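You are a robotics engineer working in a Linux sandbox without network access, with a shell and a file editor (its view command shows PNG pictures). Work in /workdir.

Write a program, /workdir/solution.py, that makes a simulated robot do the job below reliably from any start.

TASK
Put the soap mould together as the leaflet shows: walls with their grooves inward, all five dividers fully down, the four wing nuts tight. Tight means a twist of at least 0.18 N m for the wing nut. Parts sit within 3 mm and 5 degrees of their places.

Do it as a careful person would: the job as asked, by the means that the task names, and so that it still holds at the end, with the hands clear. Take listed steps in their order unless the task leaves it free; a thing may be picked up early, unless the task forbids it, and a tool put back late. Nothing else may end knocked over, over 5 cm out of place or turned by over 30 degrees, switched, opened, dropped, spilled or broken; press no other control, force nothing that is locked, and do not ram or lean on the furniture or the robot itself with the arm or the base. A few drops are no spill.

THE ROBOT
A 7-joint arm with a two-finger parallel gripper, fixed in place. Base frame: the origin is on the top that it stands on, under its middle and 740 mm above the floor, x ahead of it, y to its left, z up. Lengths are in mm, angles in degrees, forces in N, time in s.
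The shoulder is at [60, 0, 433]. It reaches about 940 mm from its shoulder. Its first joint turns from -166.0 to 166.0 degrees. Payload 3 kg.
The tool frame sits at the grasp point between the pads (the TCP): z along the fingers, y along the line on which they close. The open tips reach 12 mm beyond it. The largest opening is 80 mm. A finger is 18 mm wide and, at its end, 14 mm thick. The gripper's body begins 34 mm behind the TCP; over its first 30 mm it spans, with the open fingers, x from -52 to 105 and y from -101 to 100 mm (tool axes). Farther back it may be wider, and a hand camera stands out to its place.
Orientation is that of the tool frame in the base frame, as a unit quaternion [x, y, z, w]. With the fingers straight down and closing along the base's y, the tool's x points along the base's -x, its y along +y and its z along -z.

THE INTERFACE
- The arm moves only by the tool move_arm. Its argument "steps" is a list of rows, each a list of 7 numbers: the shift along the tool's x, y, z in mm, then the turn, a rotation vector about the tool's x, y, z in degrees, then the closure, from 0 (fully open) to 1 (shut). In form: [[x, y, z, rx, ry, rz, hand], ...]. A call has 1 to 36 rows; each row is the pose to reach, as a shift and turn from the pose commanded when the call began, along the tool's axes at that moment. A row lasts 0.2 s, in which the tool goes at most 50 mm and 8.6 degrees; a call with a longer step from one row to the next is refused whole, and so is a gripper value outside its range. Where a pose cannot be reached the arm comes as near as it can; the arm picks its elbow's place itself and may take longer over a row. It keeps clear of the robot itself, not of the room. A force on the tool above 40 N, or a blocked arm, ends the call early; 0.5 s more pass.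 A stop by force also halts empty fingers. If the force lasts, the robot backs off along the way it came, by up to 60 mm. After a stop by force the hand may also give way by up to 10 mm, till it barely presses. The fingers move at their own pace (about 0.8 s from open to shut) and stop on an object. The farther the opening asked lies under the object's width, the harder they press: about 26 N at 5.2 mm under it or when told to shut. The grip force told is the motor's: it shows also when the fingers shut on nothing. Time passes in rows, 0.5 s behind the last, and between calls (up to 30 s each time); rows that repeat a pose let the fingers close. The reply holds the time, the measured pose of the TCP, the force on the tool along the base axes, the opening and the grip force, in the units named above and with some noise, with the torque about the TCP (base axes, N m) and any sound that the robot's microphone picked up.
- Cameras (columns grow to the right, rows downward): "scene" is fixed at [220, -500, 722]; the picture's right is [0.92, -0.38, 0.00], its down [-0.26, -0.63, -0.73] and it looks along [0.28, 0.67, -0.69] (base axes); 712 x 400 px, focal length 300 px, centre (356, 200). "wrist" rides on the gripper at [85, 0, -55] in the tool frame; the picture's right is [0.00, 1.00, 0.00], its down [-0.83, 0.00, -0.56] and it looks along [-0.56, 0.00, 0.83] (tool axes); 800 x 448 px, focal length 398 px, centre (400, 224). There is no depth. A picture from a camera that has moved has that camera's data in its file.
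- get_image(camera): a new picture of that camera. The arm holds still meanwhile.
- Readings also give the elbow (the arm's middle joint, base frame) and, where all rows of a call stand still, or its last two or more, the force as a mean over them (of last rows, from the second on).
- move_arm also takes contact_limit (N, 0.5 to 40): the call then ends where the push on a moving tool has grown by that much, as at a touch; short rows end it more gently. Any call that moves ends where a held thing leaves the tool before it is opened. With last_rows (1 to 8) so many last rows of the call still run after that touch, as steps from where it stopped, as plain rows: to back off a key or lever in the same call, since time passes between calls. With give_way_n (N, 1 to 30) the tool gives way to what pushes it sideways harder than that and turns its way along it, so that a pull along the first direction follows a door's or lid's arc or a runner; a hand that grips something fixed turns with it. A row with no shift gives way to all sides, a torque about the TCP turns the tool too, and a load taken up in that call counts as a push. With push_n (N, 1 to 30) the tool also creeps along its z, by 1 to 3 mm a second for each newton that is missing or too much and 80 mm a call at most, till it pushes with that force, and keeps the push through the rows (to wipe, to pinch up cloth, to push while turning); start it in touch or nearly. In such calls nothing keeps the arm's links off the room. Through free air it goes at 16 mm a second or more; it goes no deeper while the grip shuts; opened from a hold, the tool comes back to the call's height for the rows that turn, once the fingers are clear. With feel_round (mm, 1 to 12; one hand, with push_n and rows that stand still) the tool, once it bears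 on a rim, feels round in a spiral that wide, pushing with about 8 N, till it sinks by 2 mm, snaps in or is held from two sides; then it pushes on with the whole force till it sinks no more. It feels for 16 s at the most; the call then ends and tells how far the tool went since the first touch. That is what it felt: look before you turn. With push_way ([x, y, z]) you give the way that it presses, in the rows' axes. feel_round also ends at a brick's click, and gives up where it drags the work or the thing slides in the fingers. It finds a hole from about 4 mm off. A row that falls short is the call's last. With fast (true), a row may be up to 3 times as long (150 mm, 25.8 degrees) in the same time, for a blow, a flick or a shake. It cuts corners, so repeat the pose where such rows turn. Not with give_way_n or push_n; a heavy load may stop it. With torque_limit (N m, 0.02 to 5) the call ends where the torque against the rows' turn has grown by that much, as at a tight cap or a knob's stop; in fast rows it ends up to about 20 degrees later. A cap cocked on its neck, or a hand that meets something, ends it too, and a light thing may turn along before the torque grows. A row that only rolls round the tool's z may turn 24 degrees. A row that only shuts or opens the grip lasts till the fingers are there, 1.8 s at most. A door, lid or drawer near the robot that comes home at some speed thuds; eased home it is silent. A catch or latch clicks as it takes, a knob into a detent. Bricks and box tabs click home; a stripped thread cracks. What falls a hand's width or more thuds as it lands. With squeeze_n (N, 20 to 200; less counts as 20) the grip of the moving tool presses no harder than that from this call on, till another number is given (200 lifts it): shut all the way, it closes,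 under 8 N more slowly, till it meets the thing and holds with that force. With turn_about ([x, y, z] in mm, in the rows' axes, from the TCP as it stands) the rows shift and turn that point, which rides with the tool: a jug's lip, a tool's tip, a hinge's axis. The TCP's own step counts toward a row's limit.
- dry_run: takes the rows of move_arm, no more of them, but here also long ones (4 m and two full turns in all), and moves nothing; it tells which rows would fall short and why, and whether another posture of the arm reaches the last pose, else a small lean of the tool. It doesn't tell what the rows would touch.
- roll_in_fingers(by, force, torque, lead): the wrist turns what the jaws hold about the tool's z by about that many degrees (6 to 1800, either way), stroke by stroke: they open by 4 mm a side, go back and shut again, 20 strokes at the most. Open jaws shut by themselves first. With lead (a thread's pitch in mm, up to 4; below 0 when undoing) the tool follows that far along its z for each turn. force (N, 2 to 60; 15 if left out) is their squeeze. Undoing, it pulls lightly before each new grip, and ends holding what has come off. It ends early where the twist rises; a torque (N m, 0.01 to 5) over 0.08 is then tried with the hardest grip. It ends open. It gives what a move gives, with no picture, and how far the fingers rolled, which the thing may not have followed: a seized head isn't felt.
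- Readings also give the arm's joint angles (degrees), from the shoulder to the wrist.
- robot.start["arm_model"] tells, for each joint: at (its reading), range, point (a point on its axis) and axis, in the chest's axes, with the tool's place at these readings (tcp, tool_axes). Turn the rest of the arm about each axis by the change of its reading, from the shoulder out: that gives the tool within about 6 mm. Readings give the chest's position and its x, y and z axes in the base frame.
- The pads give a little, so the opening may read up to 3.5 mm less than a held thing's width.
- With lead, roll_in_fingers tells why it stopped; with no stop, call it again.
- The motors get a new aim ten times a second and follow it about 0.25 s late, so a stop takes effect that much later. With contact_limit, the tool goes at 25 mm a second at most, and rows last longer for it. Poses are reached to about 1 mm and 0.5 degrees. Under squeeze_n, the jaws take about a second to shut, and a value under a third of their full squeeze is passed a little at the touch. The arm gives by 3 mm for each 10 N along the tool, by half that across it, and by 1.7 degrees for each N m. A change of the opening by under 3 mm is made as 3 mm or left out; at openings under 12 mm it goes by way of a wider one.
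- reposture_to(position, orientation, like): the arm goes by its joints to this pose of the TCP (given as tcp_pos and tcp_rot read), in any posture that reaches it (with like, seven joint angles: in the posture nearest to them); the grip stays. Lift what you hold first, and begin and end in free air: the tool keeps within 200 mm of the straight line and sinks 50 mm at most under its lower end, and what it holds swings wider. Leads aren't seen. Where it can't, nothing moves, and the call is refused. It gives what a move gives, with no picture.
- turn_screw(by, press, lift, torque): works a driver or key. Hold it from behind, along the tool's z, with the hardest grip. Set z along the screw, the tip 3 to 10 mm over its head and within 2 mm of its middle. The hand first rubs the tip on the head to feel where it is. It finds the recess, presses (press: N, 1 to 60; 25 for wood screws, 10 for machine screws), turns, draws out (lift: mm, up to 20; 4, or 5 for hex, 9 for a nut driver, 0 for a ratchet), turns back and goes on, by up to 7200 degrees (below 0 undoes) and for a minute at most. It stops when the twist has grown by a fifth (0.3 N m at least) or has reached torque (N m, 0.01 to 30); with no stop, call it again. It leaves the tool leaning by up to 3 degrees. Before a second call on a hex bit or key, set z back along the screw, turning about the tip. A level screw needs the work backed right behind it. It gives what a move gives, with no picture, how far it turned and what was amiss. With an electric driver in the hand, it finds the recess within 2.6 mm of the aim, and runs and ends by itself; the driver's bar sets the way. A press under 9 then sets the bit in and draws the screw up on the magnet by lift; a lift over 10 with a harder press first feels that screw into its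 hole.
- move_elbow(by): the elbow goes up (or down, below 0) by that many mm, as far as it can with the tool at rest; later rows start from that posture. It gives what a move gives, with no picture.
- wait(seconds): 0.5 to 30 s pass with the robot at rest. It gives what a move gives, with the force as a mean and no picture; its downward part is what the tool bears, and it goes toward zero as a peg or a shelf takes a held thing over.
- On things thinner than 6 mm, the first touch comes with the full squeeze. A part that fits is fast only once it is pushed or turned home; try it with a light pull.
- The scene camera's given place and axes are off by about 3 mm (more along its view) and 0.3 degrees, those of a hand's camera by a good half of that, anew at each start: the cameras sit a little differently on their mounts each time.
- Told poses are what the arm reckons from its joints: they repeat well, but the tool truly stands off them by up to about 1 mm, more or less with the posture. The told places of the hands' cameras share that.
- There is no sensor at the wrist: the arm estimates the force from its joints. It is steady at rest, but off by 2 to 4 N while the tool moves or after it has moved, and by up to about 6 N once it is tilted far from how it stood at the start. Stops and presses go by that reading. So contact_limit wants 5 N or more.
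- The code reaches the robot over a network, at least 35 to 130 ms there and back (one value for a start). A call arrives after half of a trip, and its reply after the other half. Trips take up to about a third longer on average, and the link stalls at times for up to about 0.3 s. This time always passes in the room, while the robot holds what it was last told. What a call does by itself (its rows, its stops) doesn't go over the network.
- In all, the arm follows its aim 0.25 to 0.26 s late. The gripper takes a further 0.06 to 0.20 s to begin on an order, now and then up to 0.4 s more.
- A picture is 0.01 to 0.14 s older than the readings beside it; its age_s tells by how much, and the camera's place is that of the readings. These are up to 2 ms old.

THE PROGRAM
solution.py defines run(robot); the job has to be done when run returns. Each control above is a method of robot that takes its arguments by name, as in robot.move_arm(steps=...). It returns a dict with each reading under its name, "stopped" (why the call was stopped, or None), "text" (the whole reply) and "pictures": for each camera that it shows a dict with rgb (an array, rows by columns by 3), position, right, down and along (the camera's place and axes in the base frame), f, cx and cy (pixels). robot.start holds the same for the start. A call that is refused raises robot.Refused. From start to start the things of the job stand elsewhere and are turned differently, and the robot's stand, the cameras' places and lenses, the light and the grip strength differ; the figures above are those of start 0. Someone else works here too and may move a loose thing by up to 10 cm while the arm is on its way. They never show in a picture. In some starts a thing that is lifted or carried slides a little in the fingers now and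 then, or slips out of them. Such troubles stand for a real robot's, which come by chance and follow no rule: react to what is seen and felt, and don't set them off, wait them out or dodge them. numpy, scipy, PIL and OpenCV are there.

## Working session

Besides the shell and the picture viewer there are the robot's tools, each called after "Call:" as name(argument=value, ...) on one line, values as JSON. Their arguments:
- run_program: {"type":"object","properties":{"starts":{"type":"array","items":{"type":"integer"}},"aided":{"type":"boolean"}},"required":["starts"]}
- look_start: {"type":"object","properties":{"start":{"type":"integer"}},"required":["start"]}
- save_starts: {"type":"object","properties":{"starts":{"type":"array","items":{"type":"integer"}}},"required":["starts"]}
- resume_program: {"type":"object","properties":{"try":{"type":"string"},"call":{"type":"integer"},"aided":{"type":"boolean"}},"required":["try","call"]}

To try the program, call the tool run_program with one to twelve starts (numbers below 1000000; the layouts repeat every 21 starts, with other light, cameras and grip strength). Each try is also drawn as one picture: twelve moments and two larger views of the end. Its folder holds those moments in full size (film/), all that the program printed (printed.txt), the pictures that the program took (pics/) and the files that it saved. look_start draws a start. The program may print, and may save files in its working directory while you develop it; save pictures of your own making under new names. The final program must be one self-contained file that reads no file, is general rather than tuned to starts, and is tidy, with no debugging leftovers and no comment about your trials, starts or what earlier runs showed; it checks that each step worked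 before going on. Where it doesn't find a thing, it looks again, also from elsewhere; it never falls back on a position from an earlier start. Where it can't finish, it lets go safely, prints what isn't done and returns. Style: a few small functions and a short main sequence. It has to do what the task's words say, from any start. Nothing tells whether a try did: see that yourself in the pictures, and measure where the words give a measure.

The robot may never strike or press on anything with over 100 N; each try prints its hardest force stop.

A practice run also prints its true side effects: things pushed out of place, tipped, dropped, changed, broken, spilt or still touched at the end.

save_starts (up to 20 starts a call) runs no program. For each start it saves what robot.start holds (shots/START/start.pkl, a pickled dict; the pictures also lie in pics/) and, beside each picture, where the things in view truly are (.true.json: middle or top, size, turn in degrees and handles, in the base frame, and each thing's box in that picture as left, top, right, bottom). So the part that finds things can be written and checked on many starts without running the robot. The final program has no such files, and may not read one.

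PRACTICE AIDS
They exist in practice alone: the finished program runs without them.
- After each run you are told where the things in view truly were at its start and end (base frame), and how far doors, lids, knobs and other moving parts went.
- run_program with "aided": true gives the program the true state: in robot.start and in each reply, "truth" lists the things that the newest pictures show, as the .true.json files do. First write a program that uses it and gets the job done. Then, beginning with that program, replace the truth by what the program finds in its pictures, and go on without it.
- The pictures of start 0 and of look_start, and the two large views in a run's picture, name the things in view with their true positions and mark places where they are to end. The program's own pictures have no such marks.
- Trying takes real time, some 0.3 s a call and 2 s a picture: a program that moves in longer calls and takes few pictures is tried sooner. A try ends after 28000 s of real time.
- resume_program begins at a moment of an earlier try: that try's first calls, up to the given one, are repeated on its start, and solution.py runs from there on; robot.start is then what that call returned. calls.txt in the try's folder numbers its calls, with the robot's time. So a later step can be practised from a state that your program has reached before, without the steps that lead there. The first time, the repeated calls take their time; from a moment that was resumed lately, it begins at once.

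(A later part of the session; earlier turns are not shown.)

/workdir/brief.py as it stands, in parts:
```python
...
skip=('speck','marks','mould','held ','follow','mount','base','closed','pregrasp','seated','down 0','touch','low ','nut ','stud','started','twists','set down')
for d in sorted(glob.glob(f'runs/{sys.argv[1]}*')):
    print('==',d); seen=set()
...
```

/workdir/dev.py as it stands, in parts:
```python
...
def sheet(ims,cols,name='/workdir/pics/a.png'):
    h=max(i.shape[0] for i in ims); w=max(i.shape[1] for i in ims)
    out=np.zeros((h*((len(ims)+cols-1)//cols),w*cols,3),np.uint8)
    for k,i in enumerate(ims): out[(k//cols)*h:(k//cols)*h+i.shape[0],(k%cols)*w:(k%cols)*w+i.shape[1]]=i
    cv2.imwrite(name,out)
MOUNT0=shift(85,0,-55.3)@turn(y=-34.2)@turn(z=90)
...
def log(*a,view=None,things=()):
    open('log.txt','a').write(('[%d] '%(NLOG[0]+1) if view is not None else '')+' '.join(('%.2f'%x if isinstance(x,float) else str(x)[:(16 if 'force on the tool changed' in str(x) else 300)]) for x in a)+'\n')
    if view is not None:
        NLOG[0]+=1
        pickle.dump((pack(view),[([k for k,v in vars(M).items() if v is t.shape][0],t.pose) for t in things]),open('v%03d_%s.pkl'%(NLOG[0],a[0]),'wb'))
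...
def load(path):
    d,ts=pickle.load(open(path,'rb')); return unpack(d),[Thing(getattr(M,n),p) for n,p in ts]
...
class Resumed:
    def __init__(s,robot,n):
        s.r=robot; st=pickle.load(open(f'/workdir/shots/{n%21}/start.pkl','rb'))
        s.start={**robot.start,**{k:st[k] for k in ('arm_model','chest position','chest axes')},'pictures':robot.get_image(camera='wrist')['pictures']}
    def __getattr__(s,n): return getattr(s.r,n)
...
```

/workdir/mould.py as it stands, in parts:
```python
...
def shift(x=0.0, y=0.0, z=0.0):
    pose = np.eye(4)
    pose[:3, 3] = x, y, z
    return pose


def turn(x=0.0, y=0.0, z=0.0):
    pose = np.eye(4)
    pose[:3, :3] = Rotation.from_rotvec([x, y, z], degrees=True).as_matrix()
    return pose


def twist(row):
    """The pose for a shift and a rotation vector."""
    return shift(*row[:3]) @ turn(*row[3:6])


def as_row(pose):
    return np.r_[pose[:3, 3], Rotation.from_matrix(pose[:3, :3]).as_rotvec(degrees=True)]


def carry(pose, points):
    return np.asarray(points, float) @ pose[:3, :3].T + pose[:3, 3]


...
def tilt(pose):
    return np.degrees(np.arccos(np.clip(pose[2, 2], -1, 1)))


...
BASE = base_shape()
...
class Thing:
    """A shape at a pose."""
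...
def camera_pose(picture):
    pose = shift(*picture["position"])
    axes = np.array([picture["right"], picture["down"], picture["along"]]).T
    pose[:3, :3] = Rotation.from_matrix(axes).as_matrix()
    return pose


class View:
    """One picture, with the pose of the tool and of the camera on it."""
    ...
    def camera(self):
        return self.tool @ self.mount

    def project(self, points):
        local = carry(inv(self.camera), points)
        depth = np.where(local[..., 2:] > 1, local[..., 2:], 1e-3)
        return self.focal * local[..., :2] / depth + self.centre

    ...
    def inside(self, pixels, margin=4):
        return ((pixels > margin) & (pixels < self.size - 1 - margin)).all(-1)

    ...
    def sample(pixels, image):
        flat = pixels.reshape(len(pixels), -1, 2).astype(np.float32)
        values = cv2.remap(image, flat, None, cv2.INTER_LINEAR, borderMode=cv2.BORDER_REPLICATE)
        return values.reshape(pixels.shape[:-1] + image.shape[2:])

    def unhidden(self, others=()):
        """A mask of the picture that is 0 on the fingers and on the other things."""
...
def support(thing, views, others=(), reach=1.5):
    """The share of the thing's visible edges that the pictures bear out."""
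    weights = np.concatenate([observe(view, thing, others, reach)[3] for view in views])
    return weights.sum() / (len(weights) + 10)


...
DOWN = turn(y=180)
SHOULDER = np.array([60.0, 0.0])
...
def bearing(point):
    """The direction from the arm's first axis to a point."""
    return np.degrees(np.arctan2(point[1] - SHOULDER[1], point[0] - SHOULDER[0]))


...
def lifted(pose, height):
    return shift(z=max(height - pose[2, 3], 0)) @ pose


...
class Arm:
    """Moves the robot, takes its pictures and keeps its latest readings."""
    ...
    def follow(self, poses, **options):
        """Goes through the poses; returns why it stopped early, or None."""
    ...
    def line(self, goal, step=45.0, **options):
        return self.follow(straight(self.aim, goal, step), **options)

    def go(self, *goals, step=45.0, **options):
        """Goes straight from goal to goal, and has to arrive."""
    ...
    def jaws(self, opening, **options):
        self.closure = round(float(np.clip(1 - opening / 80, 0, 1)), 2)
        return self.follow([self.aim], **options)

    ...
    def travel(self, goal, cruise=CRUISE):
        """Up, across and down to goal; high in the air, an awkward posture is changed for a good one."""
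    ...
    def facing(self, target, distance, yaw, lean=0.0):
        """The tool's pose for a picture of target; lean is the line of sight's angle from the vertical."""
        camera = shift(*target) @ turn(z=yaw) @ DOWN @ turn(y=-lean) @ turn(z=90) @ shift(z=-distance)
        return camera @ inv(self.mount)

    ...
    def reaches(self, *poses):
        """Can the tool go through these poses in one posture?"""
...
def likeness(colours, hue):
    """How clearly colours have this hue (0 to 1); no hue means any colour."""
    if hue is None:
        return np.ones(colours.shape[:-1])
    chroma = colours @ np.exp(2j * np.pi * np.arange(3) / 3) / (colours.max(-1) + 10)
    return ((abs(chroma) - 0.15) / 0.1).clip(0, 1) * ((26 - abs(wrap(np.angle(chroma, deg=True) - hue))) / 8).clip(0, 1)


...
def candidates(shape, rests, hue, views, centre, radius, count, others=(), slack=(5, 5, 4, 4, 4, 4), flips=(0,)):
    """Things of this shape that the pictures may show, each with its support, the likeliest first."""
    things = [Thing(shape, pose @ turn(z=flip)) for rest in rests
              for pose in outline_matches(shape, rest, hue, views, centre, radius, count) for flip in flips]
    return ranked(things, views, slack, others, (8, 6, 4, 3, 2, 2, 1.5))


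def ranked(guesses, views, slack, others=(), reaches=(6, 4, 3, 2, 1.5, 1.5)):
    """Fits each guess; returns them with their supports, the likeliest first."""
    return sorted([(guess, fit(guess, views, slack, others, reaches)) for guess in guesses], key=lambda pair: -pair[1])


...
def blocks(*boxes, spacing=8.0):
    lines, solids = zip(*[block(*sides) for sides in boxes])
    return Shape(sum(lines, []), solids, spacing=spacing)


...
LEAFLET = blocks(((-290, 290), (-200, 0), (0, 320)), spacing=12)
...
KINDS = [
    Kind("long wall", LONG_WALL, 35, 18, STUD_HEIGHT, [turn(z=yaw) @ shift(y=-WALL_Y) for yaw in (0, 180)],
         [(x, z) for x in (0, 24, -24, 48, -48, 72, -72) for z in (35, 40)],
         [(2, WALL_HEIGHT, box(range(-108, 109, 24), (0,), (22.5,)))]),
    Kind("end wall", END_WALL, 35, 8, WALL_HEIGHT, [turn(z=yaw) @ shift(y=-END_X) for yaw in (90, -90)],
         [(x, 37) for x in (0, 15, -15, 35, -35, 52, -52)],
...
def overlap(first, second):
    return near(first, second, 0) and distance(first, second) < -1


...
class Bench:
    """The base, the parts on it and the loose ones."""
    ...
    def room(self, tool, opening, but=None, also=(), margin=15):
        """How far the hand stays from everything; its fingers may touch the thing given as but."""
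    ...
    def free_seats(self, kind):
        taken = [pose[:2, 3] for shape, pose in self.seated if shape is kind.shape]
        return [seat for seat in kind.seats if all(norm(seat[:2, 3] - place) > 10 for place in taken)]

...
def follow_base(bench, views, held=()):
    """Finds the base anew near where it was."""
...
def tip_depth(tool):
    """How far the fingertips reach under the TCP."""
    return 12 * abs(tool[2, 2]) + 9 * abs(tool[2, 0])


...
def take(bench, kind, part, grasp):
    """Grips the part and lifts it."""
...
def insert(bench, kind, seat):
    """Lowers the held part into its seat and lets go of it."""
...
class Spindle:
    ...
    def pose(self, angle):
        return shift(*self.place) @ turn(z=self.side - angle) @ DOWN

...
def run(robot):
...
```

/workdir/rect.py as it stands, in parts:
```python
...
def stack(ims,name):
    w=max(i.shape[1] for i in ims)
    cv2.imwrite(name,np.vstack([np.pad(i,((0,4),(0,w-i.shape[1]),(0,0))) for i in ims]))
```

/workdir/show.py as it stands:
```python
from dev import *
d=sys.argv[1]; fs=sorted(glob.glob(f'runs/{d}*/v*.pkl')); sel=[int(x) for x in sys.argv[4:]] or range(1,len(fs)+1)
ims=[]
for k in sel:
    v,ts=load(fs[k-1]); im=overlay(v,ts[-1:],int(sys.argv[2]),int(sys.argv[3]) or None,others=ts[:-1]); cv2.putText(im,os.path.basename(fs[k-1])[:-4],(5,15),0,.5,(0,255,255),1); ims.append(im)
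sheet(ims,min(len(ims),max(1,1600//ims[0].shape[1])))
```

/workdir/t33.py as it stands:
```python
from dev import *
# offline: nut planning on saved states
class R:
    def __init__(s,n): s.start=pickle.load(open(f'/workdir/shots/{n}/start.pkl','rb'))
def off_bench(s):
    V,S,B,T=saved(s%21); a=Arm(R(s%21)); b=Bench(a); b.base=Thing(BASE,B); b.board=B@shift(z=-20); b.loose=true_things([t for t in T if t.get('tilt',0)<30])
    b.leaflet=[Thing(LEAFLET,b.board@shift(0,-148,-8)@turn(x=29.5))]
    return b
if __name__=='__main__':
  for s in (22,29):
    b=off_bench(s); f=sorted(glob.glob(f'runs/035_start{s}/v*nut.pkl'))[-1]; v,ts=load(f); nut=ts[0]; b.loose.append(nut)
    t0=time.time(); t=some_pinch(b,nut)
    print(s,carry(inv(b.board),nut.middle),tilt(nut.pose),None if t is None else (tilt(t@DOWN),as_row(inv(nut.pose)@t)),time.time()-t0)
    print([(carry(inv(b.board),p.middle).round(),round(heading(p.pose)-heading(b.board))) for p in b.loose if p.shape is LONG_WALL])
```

View /workdir/runs/041_start1/film.png

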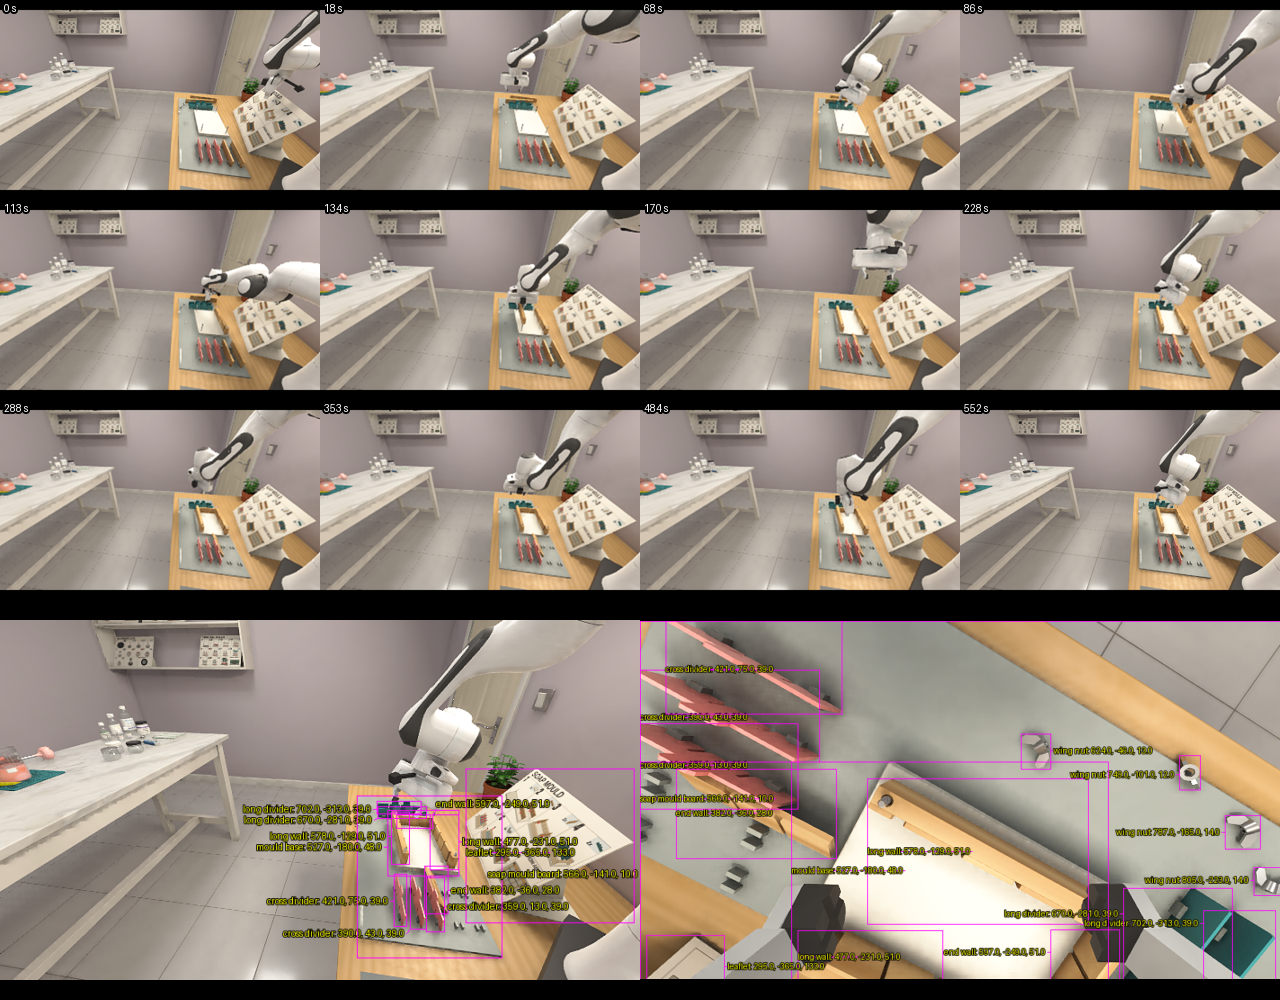

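```bash
cd /workdir && head -8 runs/041_start0/log.txt | cut -c1-200; cat > surveys.py <<'E'
from dev import *
from t33 import R
def pic(f):
    p=json.load(open(f[:-4]+'.json')); p['rgb']=cv2.imread(f)[...,::-1]; return p
def surveys(run):
    fs=sorted(glob.glob(f'runs/{run}/pics/*_wrist.png'),key=lambda f:int(os.path.basename(f).split('_')[0]))
    zs=[json.load(open(f[:-4]+'.json'))['position'][2] for f in fs]; out=[]; k=2
    while k<len(fs)-3:
        if all(abs(z-500)<45 for z in zs[k:k+3]):
            e=k
            while e<len(fs) and zs[e]>440: e+=1
            k0=max(k,e-4); e2=e
            while e2<len(fs) and e2<e+5 and 265<zs[e2]<305: e2+=1
            out.append(fs[k0:e2]); k=e2
        else: k+=1
    return out
def views_of(fs,mount):
    return [View(p,camera_pose(p)@inv(MOUNT0),mount,80) for p in map(pic,fs)]
def states(run):
    L=open(f'runs/{run}/log.txt').read().split('\n'); out=[]; n=0
    vs=sorted(glob.glob(f'runs/{run}/v*.pkl')); last=None
    for l in L:
        if l.startswith('[') and l.split()[1]=='seated': last=vs[int(l[1:l.index(']')])-1]
        if l.startswith('mount'):
            a=l[6:].replace('[','').split(']'); out.append((np.array(a[0].split(),float),np.array(a[1].split(),float),last))
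    return out
def bench_at(run,i):
    s=int(run.split('start')[1]); S=states(run); b=Bench(Arm(R(s%21))); b.arm.told_mount=MOUNT0
    b.arm.mount=MOUNT0@twist(S[0][0]) if i else MOUNT0
    b.base=Thing(BASE,twist(S[0][1])); b.board=b.base.pose@shift(z=-20); b.leaflet=[Thing(LEAFLET,b.board@shift(0,-148,-8)@turn(x=29.5))]
    if S[i][2]:
        v,ts=load(S[i][2]); b.base=ts[0]
        for t in ts[1:]:
            k=next(k for k in KINDS if k.shape is t.shape); rel=inv(ts[0].pose)@t.pose
            b.seated.append((t.shape,min(k.seats,key=lambda q:norm(q[:2,3]-rel[:2,3]))))
    return b,views_of(surveys(run)[i],b.arm.mount)
if __name__=='__main__':
    for d in sorted(glob.glob(f'runs/{sys.argv[1]}*')): print(d,[len(x) for x in surveys(d[5:])],len(states(d[5:])))
E
python surveys.py 041
```

```text
base 0.61 [ 499.04 -105.92   28.87   -0.02    0.01   -0.28]
follow 0.49 [ 499.26 -105.97   29.55    0.      0.04   -0.29]
found long wall [(0.76, 0, 271.0, 32.0, 23.0), (0.61, 5, 375.0, 91.0, 22.0)]
found end wall [(0.67, 1, -255.0, -33.0, 22.0), (0.66, 0, -254.0, -81.0, 23.0)]
found long divider [(0.69, 0, 219.0, 32.0, 31.0), (0.65, 0, 174.0, 31.0, 31.0)]
found cross divider [(0.65, 0, -255.0, 106.0, 31.0), (0.64, 0, -255.0, 15.0, 31.0), (0.63, 0, -255.0, 61.0, 31.0)]
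mount [ 1.27 -0.36  3.32  0.07 -0.1  -0.25] [ 499.67 -105.52   28.     -0.07    0.05   -0.06]
speck 0.61 [-98.24 127.52   4.15] 98.75
runs/041_start0 [9, 9, 9, 9, 9, 9, 9] 7
runs/041_start1 [9, 9, 9, 9, 9, 9, 9] 7
runs/041_start15 [8, 8, 8, 8, 9, 8, 8] 7
runs/041_start2 [9, 9, 9, 9, 9, 9] 6
runs/041_start5 [9, 9, 9, 9, 9, 9] 6
runs/041_start8 [9, 9, 6, 9, 9, 9, 9, 9, 9] 9
```

```bash
cd /workdir && cat > t47.py <<'E'
from surveys import *
ims=[]
for run,i,at in (('041_start1',2,(-200,0)),('041_start15',2,(-200,0)),('041_start0',3,(200,20)),('041_start8',5,(200,30))):
    b,V=bench_at(run,i); p=carry(b.board,(*at,20)); row=[]
    V=[v for v in V if v.inside(v.project(p),20)]; V.sort(key=lambda v:norm(v.camera[:3,3]-p))
    for v in (V+V)[:5]:
        d=norm(v.camera[:3,3]-p); n=int(260*v.focal/d)
        im=cv2.getRectSubPix(v.rgb.astype(np.uint8)[...,::-1].copy(),(n,n),tuple(map(float,v.project(p)))); row.append(cv2.resize(im,(280,280),interpolation=cv2.INTER_CUBIC))
    ims+=row
sheet(ims,5)
E
python t47.py
```

```text
(no output)
```

View /workdir/pics/a.png

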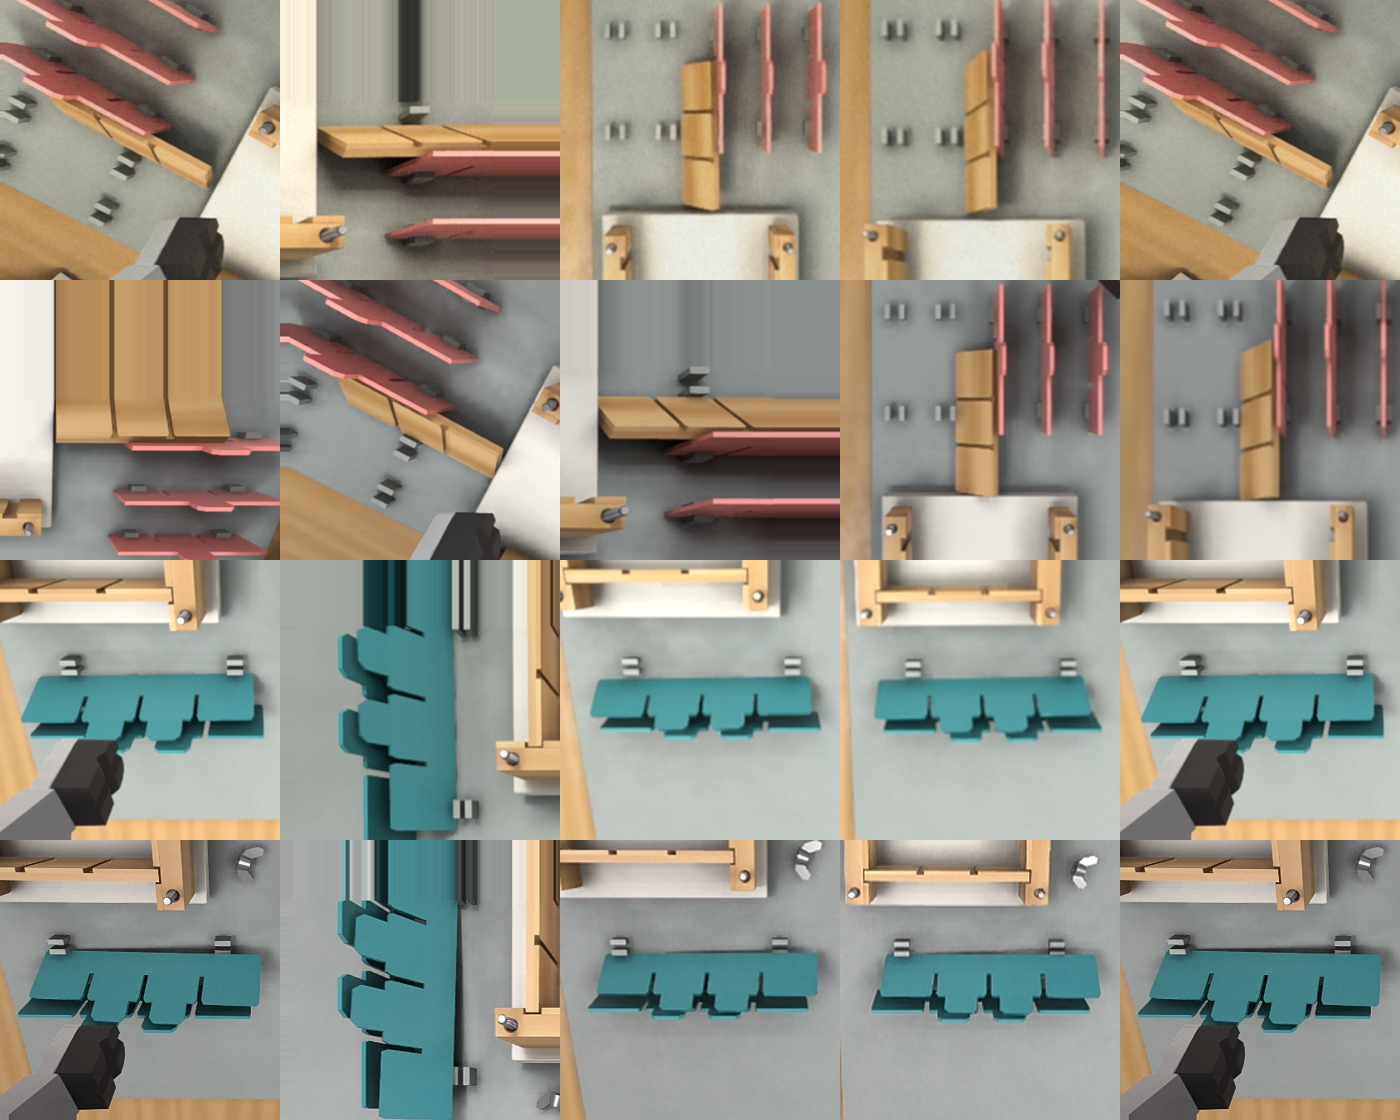

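```bash
cd /workdir && sed -n 25,29p runs/041_start2/log.txt | cut -c1-200; cat > solution.py <<'E'
import sys; sys.path.insert(0,'/workdir')
from dev import *
def run(robot):
    a=Arm(robot); v,ts=load(glob.glob('/workdir/runs/041_start2/v007_*')[0]); w=ts[0]; a.mount=v.mount
    a.line(lifted(a.pose,300)); a.jaws(0)
    up=np.sign(w.pose[2,1]); p=carry(w.pose,(-95,9*up,22.5)); print(p,norm(p[:2]-SHOULDER))
    def look():
        a.travel(a.facing(w.middle,330,0,25),200); view=a.look(); log('w',view=view,things=[w])
    for k in range(2):
        rot=turn(z=bearing(p))@DOWN@turn(y=-27 if k==0 else -15)
        tool=shift(p[0],p[1],p[2]+tip_depth(rot))@rot
        print(a.reaches(tool))
        a.travel(shift(z=25)@tool,160); print(a.line(shift(z=-10)@tool,step=3,contact_limit=5),as_row(inv(tool)@a.pose),a.force)
        way=[float(x) for x in a.aim[:3,:3].T@(0,0,-1)]
        print(a.follow([a.aim]*2+[shift(-d,0,0)@a.aim for d in range(6,61,6)],push_n=6,push_way=way),a.pose[:3,3],a.force)
        a.go(shift(z=60)@a.pose); look(); p=p-(60,0,0)
E
```

```text
hold 2 [-84.    0.   22.5] 70.20 46.04 [-86.14   9.76  21.18  60.6   19.98  44.83]
[10] again 0.77 [-0.08  0.38  0.08]
touch 8.09 [ 6.07  1.27 -5.67  0.08  0.05  0.09]
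pinched 0.00 21.00
TROUBLE place the fingers missed a part 124.50 [882.2 -79.1  32.8] 0.00
```

Call:
run_program(starts=[2])

```text
start 2: the program crashed; ended at 16 s after 9 calls; force stops 0; side effects: mould long0 is still touched; picture: runs/042_start2/film.png
truly, at the start (base frame, mm): long wall middle [900.0, 5.0, 13.0], turned 79.0 degrees; end wall middle [245.0, -137.0, 31.0], turned 180.0 degrees; long wall middle [776.0, -34.0, 31.0], turned -83.0 degrees; end wall middle [245.0, -185.0, 31.0], turned 180.0 degrees; long divider middle [718.0, -75.0, 39.0], turned -90.0 degrees; long divider middle [673.0, -75.0, 39.0], turned -90.0 degrees; cross divider middle [245.0, -89.0, 39.0], turned 180.0 degrees; cross divider middle [245.0, -44.0, 39.0], turned 180.0 degrees; cross divider middle [245.0, 1.0, 39.0], turned 180.0 degrees; wing nut middle [510.0, 75.0, 14.0], turned 83.0 degrees; wing nut middle [707.0, 71.0, 13.0], turned -121.0 degrees; wing nut middle [640.0, 77.0, 13.0], turned 102.0 degrees; wing nut middle [439.0, 34.0, 13.0], turned -115.0 degrees; soap mould board middle [500.0, -50.0, 10.0], turned 180.0 degrees; mould base middle [500.0, -105.0, 48.0], turned 180.0 degrees
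truly, at the end (base frame, mm): long wall middle [891.0, 3.0, 13.0], turned 76.0 degrees; end wall middle [230.0, -137.0, 31.0], turned 180.0 degrees; long wall middle [736.0, -36.0, 17.0], turned -86.0 degrees; end wall middle [230.0, -185.0, 31.0], turned 180.0 degrees; long divider middle [709.0, -75.0, 196.0], turned -90.0 degrees; long divider middle [656.0, -75.0, 39.0], turned -90.0 degrees; cross divider middle [230.0, -89.0, 39.0], turned 180.0 degrees; cross divider middle [230.0, -44.0, 39.0], turned 180.0 degrees; cross divider middle [230.0, 1.0, 39.0], turned 180.0 degrees; wing nut middle [426.0, 35.0, 14.0], turned -113.0 degrees; mould base middle [485.0, -105.0, 48.0], turned 180.0 degrees; soap mould board middle [485.0, -50.0, 10.0], turned 180.0 degrees
[882.15 -88.92  24.02] 826.9467099559345
True
stopped in row 7: the force on the tool changed by as much as was asked; the commanded pose now lies on the row's line, as far along as the tool got [ -6.    -0.07 -11.65  -0.15   0.61  -0.01] [-0.3 -0.7 -0.4]
None [829.8 -88.7  42.6] [23.2 -1.5  3.7]
Traceback (most recent call last):
  File "solution.py", line 16, in run
    a.go(shift(z=60)@a.pose); look(); p=p-(60,0,0)
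                              ~~~~^^
  File "solution.py", line 8, in look
    a.travel(a.facing(w.middle,330,0,25),200); view=a.look(); log('w',view=view,things=[w])
    ~~~~~~~~^^^^^^^^^^^^^^^^^^^^^^^^^^^^^^^^^
  File "/workdir/mould.py", line 592, in travel
    poses, joints = self.arc(above)
                    ~~~~~~~~^^^^^^^
  File "/workdir/mould.py", line 569, in arc
    raise Trouble("a pose is out of reach")
mould.Trouble: a pose is out of reach
```

```bash
cd /workdir && ls runs/042_start2/film; python - <<'E'
import cv2,glob,numpy as np
fs=sorted(glob.glob('/workdir/runs/042_start2/film/*'))
ims=[cv2.imread(f) for f in fs if f.endswith(('png','jpg'))]; print([i.shape for i in ims][:3])
im=cv2.imread('/workdir/runs/042_start2/film.png'); cv2.imwrite('/workdir/pics/a.png',im[200:600])
E
```

```text
00_0s.png
01_0s.png
02_6s.png
03_6s.png
04_6s.png
05_6s.png
06_12s.png
07_12s.png
08_12s.png
09_12s.png
10_16s.png
11_16s.png
[(400, 640, 3), (400, 640, 3), (400, 640, 3)]
```

View /workdir/pics/a.png

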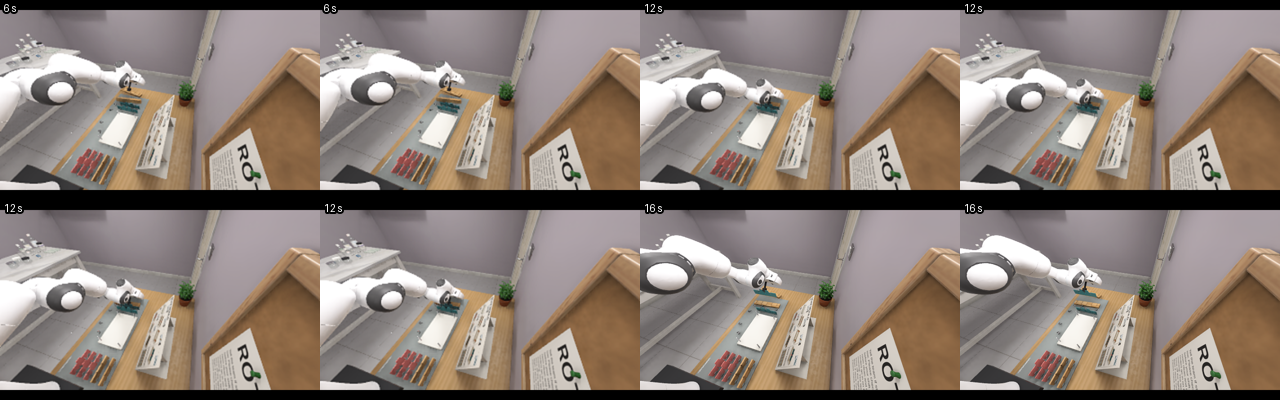

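```bash
cd /workdir && cat > solution.py <<'E'
import sys; sys.path.insert(0,'/workdir')
from dev import *
from t33 import off_bench
def run(robot):
    a=Arm(robot); v,ts=load(glob.glob('/workdir/runs/041_start2/v007_*')[0]); w=ts[0]; a.mount=v.mount
    b=off_bench(2)
    a.line(lifted(a.pose,300)); a.jaws(0)
    up=np.sign(w.pose[2,1]); p=carry(w.pose,(-95,9*up,22.5)); print(p,norm(p[:2]-SHOULDER))
    rot=turn(z=bearing(p)+180)@DOWN@turn(y=27)
    tool=shift(p[0],p[1],p[2]+tip_depth(rot))@rot
    print(a.reaches(tool),rot[:3,2],b.room(tool,0),b.room(shift(-45)@tool,0))
    a.travel(shift(z=25)@tool,160); print(a.line(shift(z=-10)@tool,step=3,contact_limit=5),as_row(inv(tool)@a.pose),a.force)
    way=[float(x) for x in a.aim[:3,:3].T@(0,0,-1)]
    print(a.follow([a.aim]*2+[shift(-d,0,0)@a.aim for d in range(5,46,5)],push_n=6,push_way=way),a.pose[:3,3],a.force)
    a.go(shift(z=60)@a.pose); a.look()
E
```

```text
(no output)
```

Call:
run_program(starts=[2])

```text
start 2: the program ran to its end; ended at 20 s after 11 calls; force stops 0; side effects: none; picture: runs/043_start2/film.png
truly, at the start (base frame, mm): long wall middle [900.0, 5.0, 13.0], turned 79.0 degrees; end wall middle [245.0, -137.0, 31.0], turned 180.0 degrees; long wall middle [776.0, -34.0, 31.0], turned -83.0 degrees; end wall middle [245.0, -185.0, 31.0], turned 180.0 degrees; long divider middle [718.0, -75.0, 39.0], turned -90.0 degrees; long divider middle [673.0, -75.0, 39.0], turned -90.0 degrees; cross divider middle [245.0, -89.0, 39.0], turned 180.0 degrees; cross divider middle [245.0, -44.0, 39.0], turned 180.0 degrees; cross divider middle [245.0, 1.0, 39.0], turned 180.0 degrees; wing nut middle [510.0, 75.0, 14.0], turned 83.0 degrees; wing nut middle [707.0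, 71.0, 13.0], turned -121.0 degrees; wing nut middle [640.0, 77.0, 13.0], turned 102.0 degrees; wing nut middle [439.0, 34.0, 13.0], turned -115.0 degrees; soap mould board middle [500.0, -50.0, 10.0], turned 180.0 degrees; mould base middle [500.0, -105.0, 48.0], turned 180.0 degrees
truly, at the end (base frame, mm): long wall middle [882.0, -1.0, 15.0], turned 70.0 degrees; end wall middle [245.0, -137.0, 31.0], turned 180.0 degrees; long wall middle [776.0, -34.0, 31.0], turned -83.0 degrees; end wall middle [245.0, -185.0, 31.0], turned 180.0 degrees; long divider middle [718.0, -75.0, 39.0], turned -90.0 degrees; long divider middle [673.0, -75.0, 39.0], turned -90.0 degrees; cross divider middle [245.0, -89.0, 39.0], turned 180.0 degrees; cross divider middle [245.0, -44.0, 39.0], turned 180.0 degrees; cross divider middle [245.0, 1.0, 39.0], turned 180.0 degrees; wing nut middle [439.0, 34.0, 13.0], turned -115.0 degrees; mould base middle [500.0, -105.0, 48.0], turned 180.0 degrees; soap mould board middle [500.0, -50.0, 10.0], turned 180.0 degrees
[882.15 -88.92  24.02] 826.9467099559345
True [ 0.45 -0.05 -0.89] 14.592703490852074 -5.344773087602476
stopped in row 12: the force on the tool changed by as much as was asked; the commanded pose now lies on the row's line, as far along as the tool got [ 0.76 -0.03  0.83 -0.06  0.1   0.06] [0.4 0.3 2.4]
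None [839.3 -88.4  41. ] [4.1 0.3 5.6]
```

```bash
cd /workdir && sed -n 44,50p runs/041_start8/log.txt | cut -c1-200; python show.py 041_start8 1 0 12 13 14 19 20 21; python - <<'E'
import cv2; im=cv2.imread('/workdir/pics/a.png'); cv2.imwrite('/workdir/pics/a.png',cv2.resize(im,None,fx=.75,fy=.75,interpolation=cv2.INTER_AREA))
E
```

```text
place [ -0. 140. 122.] [ 1.  0. -0.] 54.94
[13] swung 0.86 [ 0.31 -0.02 -0.35  0.02 -0.07 -0.06]
lowered [ 1.44 -0.42  0.39 -0.4  -0.32 -0.04] [-1.3 -2.4  5.3]
[14] pregrasp long wall 0.18 [-1.16 -0.01  4.08  0.41 -0.38  0.4 ]
TROUBLE place the long wall is not where it was 252.70 [500.5 216.4 178. ] 34.00
follow 0.67 [500.25 194.88  27.26   0.03   0.03   0.04]
found long wall [(0.67, 90, -2.0, 141.0, 122.0)]
```

View /workdir/pics/a.png

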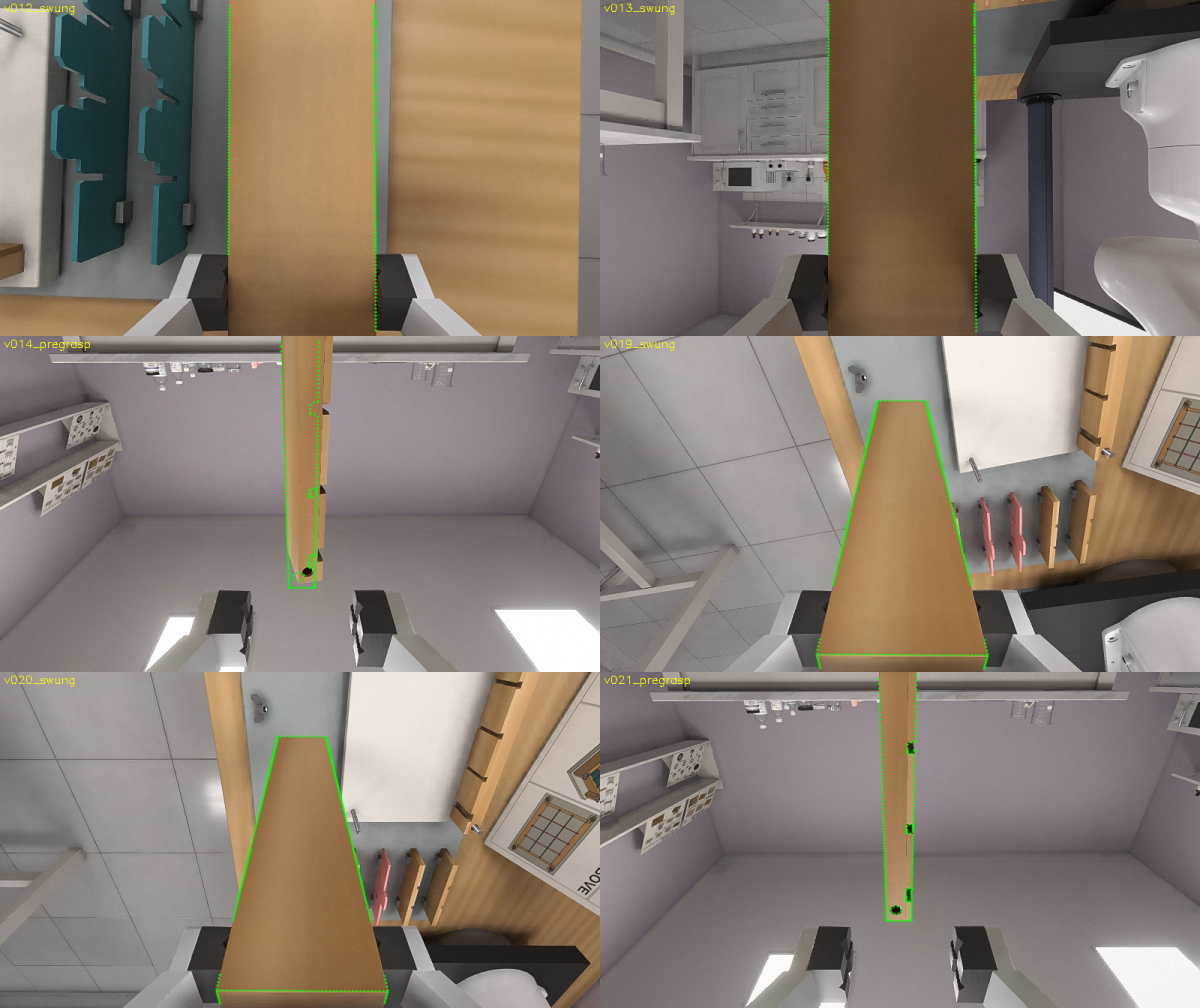

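```bash
cd /workdir && cat > t48.py <<'E'
from surveys import *
BOARD=blocks(((-360,360),(-105,215),(-BOARD_TOP,0)))
def clues(bench,kind,views):
    board=Thing(BOARD,bench.board); maps=[]
    twins=[t for t in bench.things if any(k.shape is t.shape and k.hue==kind.hue for k in KINDS)]
    for view in views:
        colours=view.light**(1/GAMMA)
        hues={k.hue:likeness(colours,k.hue)>0.3 for k in KINDS}
        bare=~np.any(list(hues.values()),0)&(view.unhidden()>0)
        fresh=hues[kind.hue]*view.unhidden(twins)*(1-view.unhidden([board]) if kind.is_wall else 1)
        maps.append(cv2.dilate(fresh,np.ones((5,5)))-((cv2.distanceTransform(bare.astype(np.uint8),cv2.DIST_L2,3)-2)/2).clip(0,3))
    return maps
def weigh(points,views,maps):
    total=count=0
    for view,m in zip(views,maps):
        px=view.project(points).clip(-50,5000); seen=view.inside(px)
        total,count=total+seen*view.sample(px,m),count+seen
    return total/(count+1)
def hull_guesses(bench,kind,views,maps,cell=4.0):
    axes=[np.arange(*span,cell) for span in ((-440,440),(-160,290),(-40,130))]
    grid=np.stack(np.meshgrid(*axes,indexing='ij'),-1)
    volume=weigh(carry(bench.board,grid),views,maps); volume[grid[...,2]<-BOARD_TOP]=-1
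    strides=np.array(volume.strides)//volume.itemsize; volume=volume.ravel()
    anchors=np.argsort(-volume)[:2500]; points=kind.shape.points[::len(kind.shape.points)//40]-kind.shape.middle
    volume=np.minimum(volume,0.4).astype(np.float32); best=[]
    for roll in range(0,180 if kind.is_wall else 360,12):
        tries=[]
        for yaw,pitch in itertools.product(range(0,180,4),(0,10,-10)):
            R=turn(z=yaw)@turn(y=pitch)@turn(x=roll)
            sc=volume.take(anchors[:,None]+(carry(R,points)/cell).round().astype(int)@strides,mode='clip').mean(1)
            tries.append((sc.max(),bench.board@shift(*grid.reshape(-1,3)[anchors[sc.argmax()]])@R))
        best.append(max(tries,key=lambda p:p[0]))
    return sorted(best,key=lambda p:-p[0])
def desc(b,t): return carry(inv(b.board),t.middle).round(),round(tilt(t.pose))
if __name__=='__main__':
  for run,i,k in (('041_start1',2,1),('041_start15',2,1),('041_start0',3,2),('041_start8',5,2),('041_start5',3,2),('041_start5',5,3),('041_start0',1,1),('041_start8',0,1)):
    b,V=bench_at(run,i); M.log=lambda *a,**k:None; follow_base(b,V); print('==',run,i,[len(b.free_seats(k)) for k in KINDS])
    for kind in KINDS[::-1]:
        n=len(b.free_seats(kind))
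        if not n: continue
        maps=clues(b,kind,V)
        for part,sc in candidates(kind.shape,[shift(z=8)],kind.hue,V,b.board[:3,3],500,3*n+2,b.things,flips=(0,180) if kind.is_wall else (0,)):
            if sc>0.36 and not any(overlap(part,o) for o in b.things):
                w=weigh(carry(part.pose,kind.shape.points),V,maps)
                if kind is KINDS[k]: print('  std',*desc(b,part),'%.2f %.2f %.2f'%(sc,w.mean(),np.minimum(w,0).mean()))
                if sc>0.45 and w.mean()>0.3: b.loose.append(part)
    kind=KINDS[k]; t0=time.time(); maps=clues(b,kind,V); G=hull_guesses(b,kind,V,maps); t1=time.time()
    turns=[turn(x=r)@turn(z=f) for r in (0,180) for f in (0,180)] if kind.is_wall else [np.eye(4)]
    things=[Thing(kind.shape,p@t@shift(*-kind.shape.middle)) for _,p in G[:6] for t in turns]
    print('  hull',[(round(float(s),2),round(tilt(p))) for s,p in G[:6]],'%.0fs'%(t1-t0))
    for part,sc in ranked(things,V,(5,5,5,10,4,4),b.things,(8,6,4,3,2,2,1.5))[:4]:
        w=weigh(carry(part.pose,kind.shape.points),V,maps); print('  fit',*desc(b,part),'%.2f %.2f %.2f'%(sc,w.mean(),np.minimum(w,0).mean()),flush=True)
E
time python t48.py
```

```text
== 041_start1 2 [0, 1, 2, 3]
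  hull [(0.4, 16), (0.4, 26), (0.4, 36), (0.4, 144), (0.4, 154), (0.4, 164)] 3s
  fit [-205.    3.   27.] 141 0.32 0.77 0.00
  fit [-206.    1.   17.] 143 0.32 0.75 -0.00
  fit [-206.    1.   17.] 37 0.31 0.76 -0.00
  fit [-205.    3.   28.] 39 0.31 0.76 0.00
== 041_start15 2 [0, 1, 2, 3]
  hull [(0.4, 12), (0.4, 24), (0.4, 36), (0.4, 143), (0.4, 154), (0.4, 164)] 2s
  fit [-198.   -2.   22.] 137 0.35 0.77 -0.00
  fit [-198.   -2.   22.] 43 0.34 0.78 0.00
  fit [-199.   -4.   18.] 138 0.30 0.75 -0.00
  fit [-199.   -4.   18.] 42 0.30 0.75 -0.00
== 041_start0 3 [0, 0, 2, 3]
  std [221.  31.  31.] 2 0.41 0.74 0.00
  hull [(0.4, 60), (0.4, 48), (0.4, 72), (0.39, 170), (0.39, 132), (0.37, 120)] 3s
  fit [211.  21.   1.] 109 0.22 0.70 -0.00
  fit [208.  21.  13.] 66 0.19 0.77 -0.00
  fit [208.  21.  10.] 71 0.17 0.74 0.00
  fit [209.  22.  14.] 122 0.16 0.71 -0.01
== 041_start8 5 [0, 0, 2, 3]
  std [221.  30.  31.] 1 0.44 0.76 0.00
  hull [(0.4, 180), (0.4, 154), (0.4, 36), (0.4, 48), (0.4, 24), (0.39, 12)] 3s
  fit [194.  37.  25.] 175 0.14 0.78 -0.00
  fit [197.  38.  18.] 54 0.13 0.77 -0.00
  fit [197.  38.  20.] 11 0.13 0.83 0.00
  fit [196.  38.  20.] 38 0.11 0.76 -0.01
== 041_start5 3 [0, 0, 2, 3]
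  std [218.  30.  31.] 0 0.51 0.67 -0.02
  hull [(0.32, 37), (0.31, 120), (0.31, 131), (0.31, 143), (0.3, 15), (0.3, 24)] 4s
  fit [162.  29.  16.] 108 0.27 0.66 -0.04
  fit [161.  29.  23.] 125 0.19 0.65 -0.07
  fit [160.  30.  26.] 140 0.13 0.65 -0.08
  fit [161.  32.  29.] 26 0.12 0.68 -0.06
== 041_start5 5 [0, 0, 0, 3]
  std [-254.  106.   29.] 1 0.51 0.76 0.00
  std [-256.   61.   27.] 0 0.49 0.78 0.00
  hull [(0.4, 108), (0.38, 119), (0.37, 96), (0.37, 48), (0.37, 131), (0.37, 36)] 3s
  fit [-231.   -8.    8.] 103 0.50 0.80 -0.00
  fit [-232.   -8.    9.] 105 0.47 0.80 0.00
  fit [-232.   -7.    9.] 107 0.43 0.79 0.00
  fit [-231.   -7.    9.] 112 0.34 0.78 -0.00
== 041_start0 1 [0, 2, 2, 3]
  std [-255.  -80.   20.] 0 0.52 0.68 0.00
  std [-357.   -2.   21.] 15 0.50 0.50 0.00
  hull [(0.4, 119), (0.39, 164), (0.39, 15), (0.38, 132), (0.38, 10), (0.38, 24)] 3s
  fit [-180.  -45.   21.] 96 0.45 0.59 0.00
  fit [-180.  -45.   22.] 83 0.42 0.59 -0.00
  fit [-179.  -45.   21.] 100 0.40 0.59 -0.00
  fit [-179.  -46.   19.] 77 0.33 0.60 -0.00
== 041_start8 0 [2, 2, 2, 3]
  std [-251.  -78.   26.] 1 0.72 0.65 -0.00
  std [-251.  -31.   27.] 1 0.67 0.70 -0.01
  std [-355.  -28.   21.] 15 0.51 0.47 -0.02
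  hull [(0.36, 168), (0.29, 16), (0.29, 156), (0.26, 26), (0.25, 144), (0.25, 10)] 2s
  fit [-280.  -95.   14.] 14 0.39 0.01 -0.11
  fit [-278.  -95.   13.] 167 0.38 0.00 -0.12
  fit [-280.  -95.   14.] 14 0.37 0.05 -0.12
  fit [-280.  -95.   14.] 167 0.37 0.05 -0.11
real	3m5.422s
user	3m3.292s
sys	0m1.577s
```

```bash
cd /workdir && cat > t49.py <<'E'
from surveys import *
M.log=lambda *a,**k:None
for run in ('041_start0','041_start5'):
  S=states(run)
  for i in (0,1):
    for name,m in (('told',MOUNT0),('cal',MOUNT0@twist(S[0][0]))):
        b,V=bench_at(run,i)
        for v in V: v.mount=m
        ts=[Thing(CROSS_DIVIDER,b.board@shift(-255,y,0)) for y in (16,62,107)]+[Thing(LONG_DIVIDER,b.board@shift(x,30,0)@turn(z=90)) for x in (173,218)]
        for oth in ((),ts):
            sc=[fit(t,V,(5,5,4,4,4,4),oth) for t in ts]
            print(run,i,name,len(oth),np.array(sc),np.array([support(ts[1],[v],oth) for v in V]),carry(inv(b.board),ts[1].middle))
E
time python t49.py
```

```text
041_start0 0 told 0 [0.43 0.43 0.54 0.44 0.47] [0.5  0.51 0.   0.   0.   0.   0.18 0.24 0.59] [-256.03   61.25   30.21]
041_start0 0 told 5 [0.49 0.49 0.53 0.43 0.47] [0.33 0.52 0.   0.   0.   0.   0.19 0.53 0.56] [-256.46   60.86   28.33]
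041_start0 0 cal 0 [0.48 0.37 0.55 0.47 0.57] [0.44 0.39 0.   0.   0.   0.   0.24 0.18 0.57] [-253.92   61.74   30.74]
041_start0 0 cal 5 [0.48 0.37 0.54 0.47 0.58] [0.42 0.38 0.   0.   0.   0.   0.24 0.21 0.55] [-253.8    61.74   30.92]
041_start0 1 told 0 [0.41 0.4  0.54 0.46 0.5 ] [0.44 0.52 0.   0.   0.   0.   0.27 0.19 0.55] [-256.03   61.45   31.49]
041_start0 1 told 5 [0.42 0.48 0.54 0.48 0.52] [0.36 0.49 0.   0.   0.   0.   0.25 0.48 0.58] [-256.62   60.94   28.41]
041_start0 1 cal 0 [0.43 0.39 0.48 0.49 0.58] [0.4  0.44 0.   0.   0.   0.   0.19 0.22 0.59] [-254.15   61.8    30.87]
041_start0 1 cal 5 [0.44 0.39 0.55 0.49 0.59] [0.4  0.43 0.   0.   0.   0.   0.19 0.22 0.59] [-254.15   61.8    31.  ]
041_start5 0 told 0 [0.53 0.51 0.46 0.39 0.48] [0.58 0.24 0.   0.   0.   0.   0.32 0.59 0.56] [-255.01   61.11   27.09]
041_start5 0 told 5 [0.53 0.51 0.47 0.39 0.48] [0.57 0.24 0.   0.   0.   0.   0.33 0.63 0.52] [-254.76   61.06   27.06]
041_start5 0 cal 0 [0.46 0.5  0.46 0.48 0.53] [0.58 0.27 0.   0.   0.   0.   0.25 0.59 0.53] [-256.31   61.74   26.06]
041_start5 0 cal 5 [0.48 0.5  0.46 0.48 0.54] [0.58 0.27 0.   0.   0.   0.   0.25 0.59 0.51] [-256.22   61.74   26.04]
041_start5 1 told 0 [0.53 0.48 0.47 0.44 0.45] [0.55 0.26 0.   0.   0.   0.   0.22 0.54 0.53] [-254.54   61.06   28.  ]
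041_start5 1 told 5 [0.53 0.48 0.48 0.43 0.45] [0.53 0.26 0.   0.   0.   0.   0.21 0.61 0.45] [-254.11   61.01   27.88]
041_start5 1 cal 0 [0.48 0.48 0.48 0.5  0.54] [0.54 0.33 0.   0.   0.   0.   0.13 0.56 0.52] [-255.94   61.62   27.05]
041_start5 1 cal 5 [0.49 0.48 0.48 0.5  0.56] [0.54 0.32 0.   0.   0.   0.   0.13 0.57 0.5 ] [-255.85   61.6    26.98]
real	0m11.894s
user	0m11.805s
sys	0m0.191s
```

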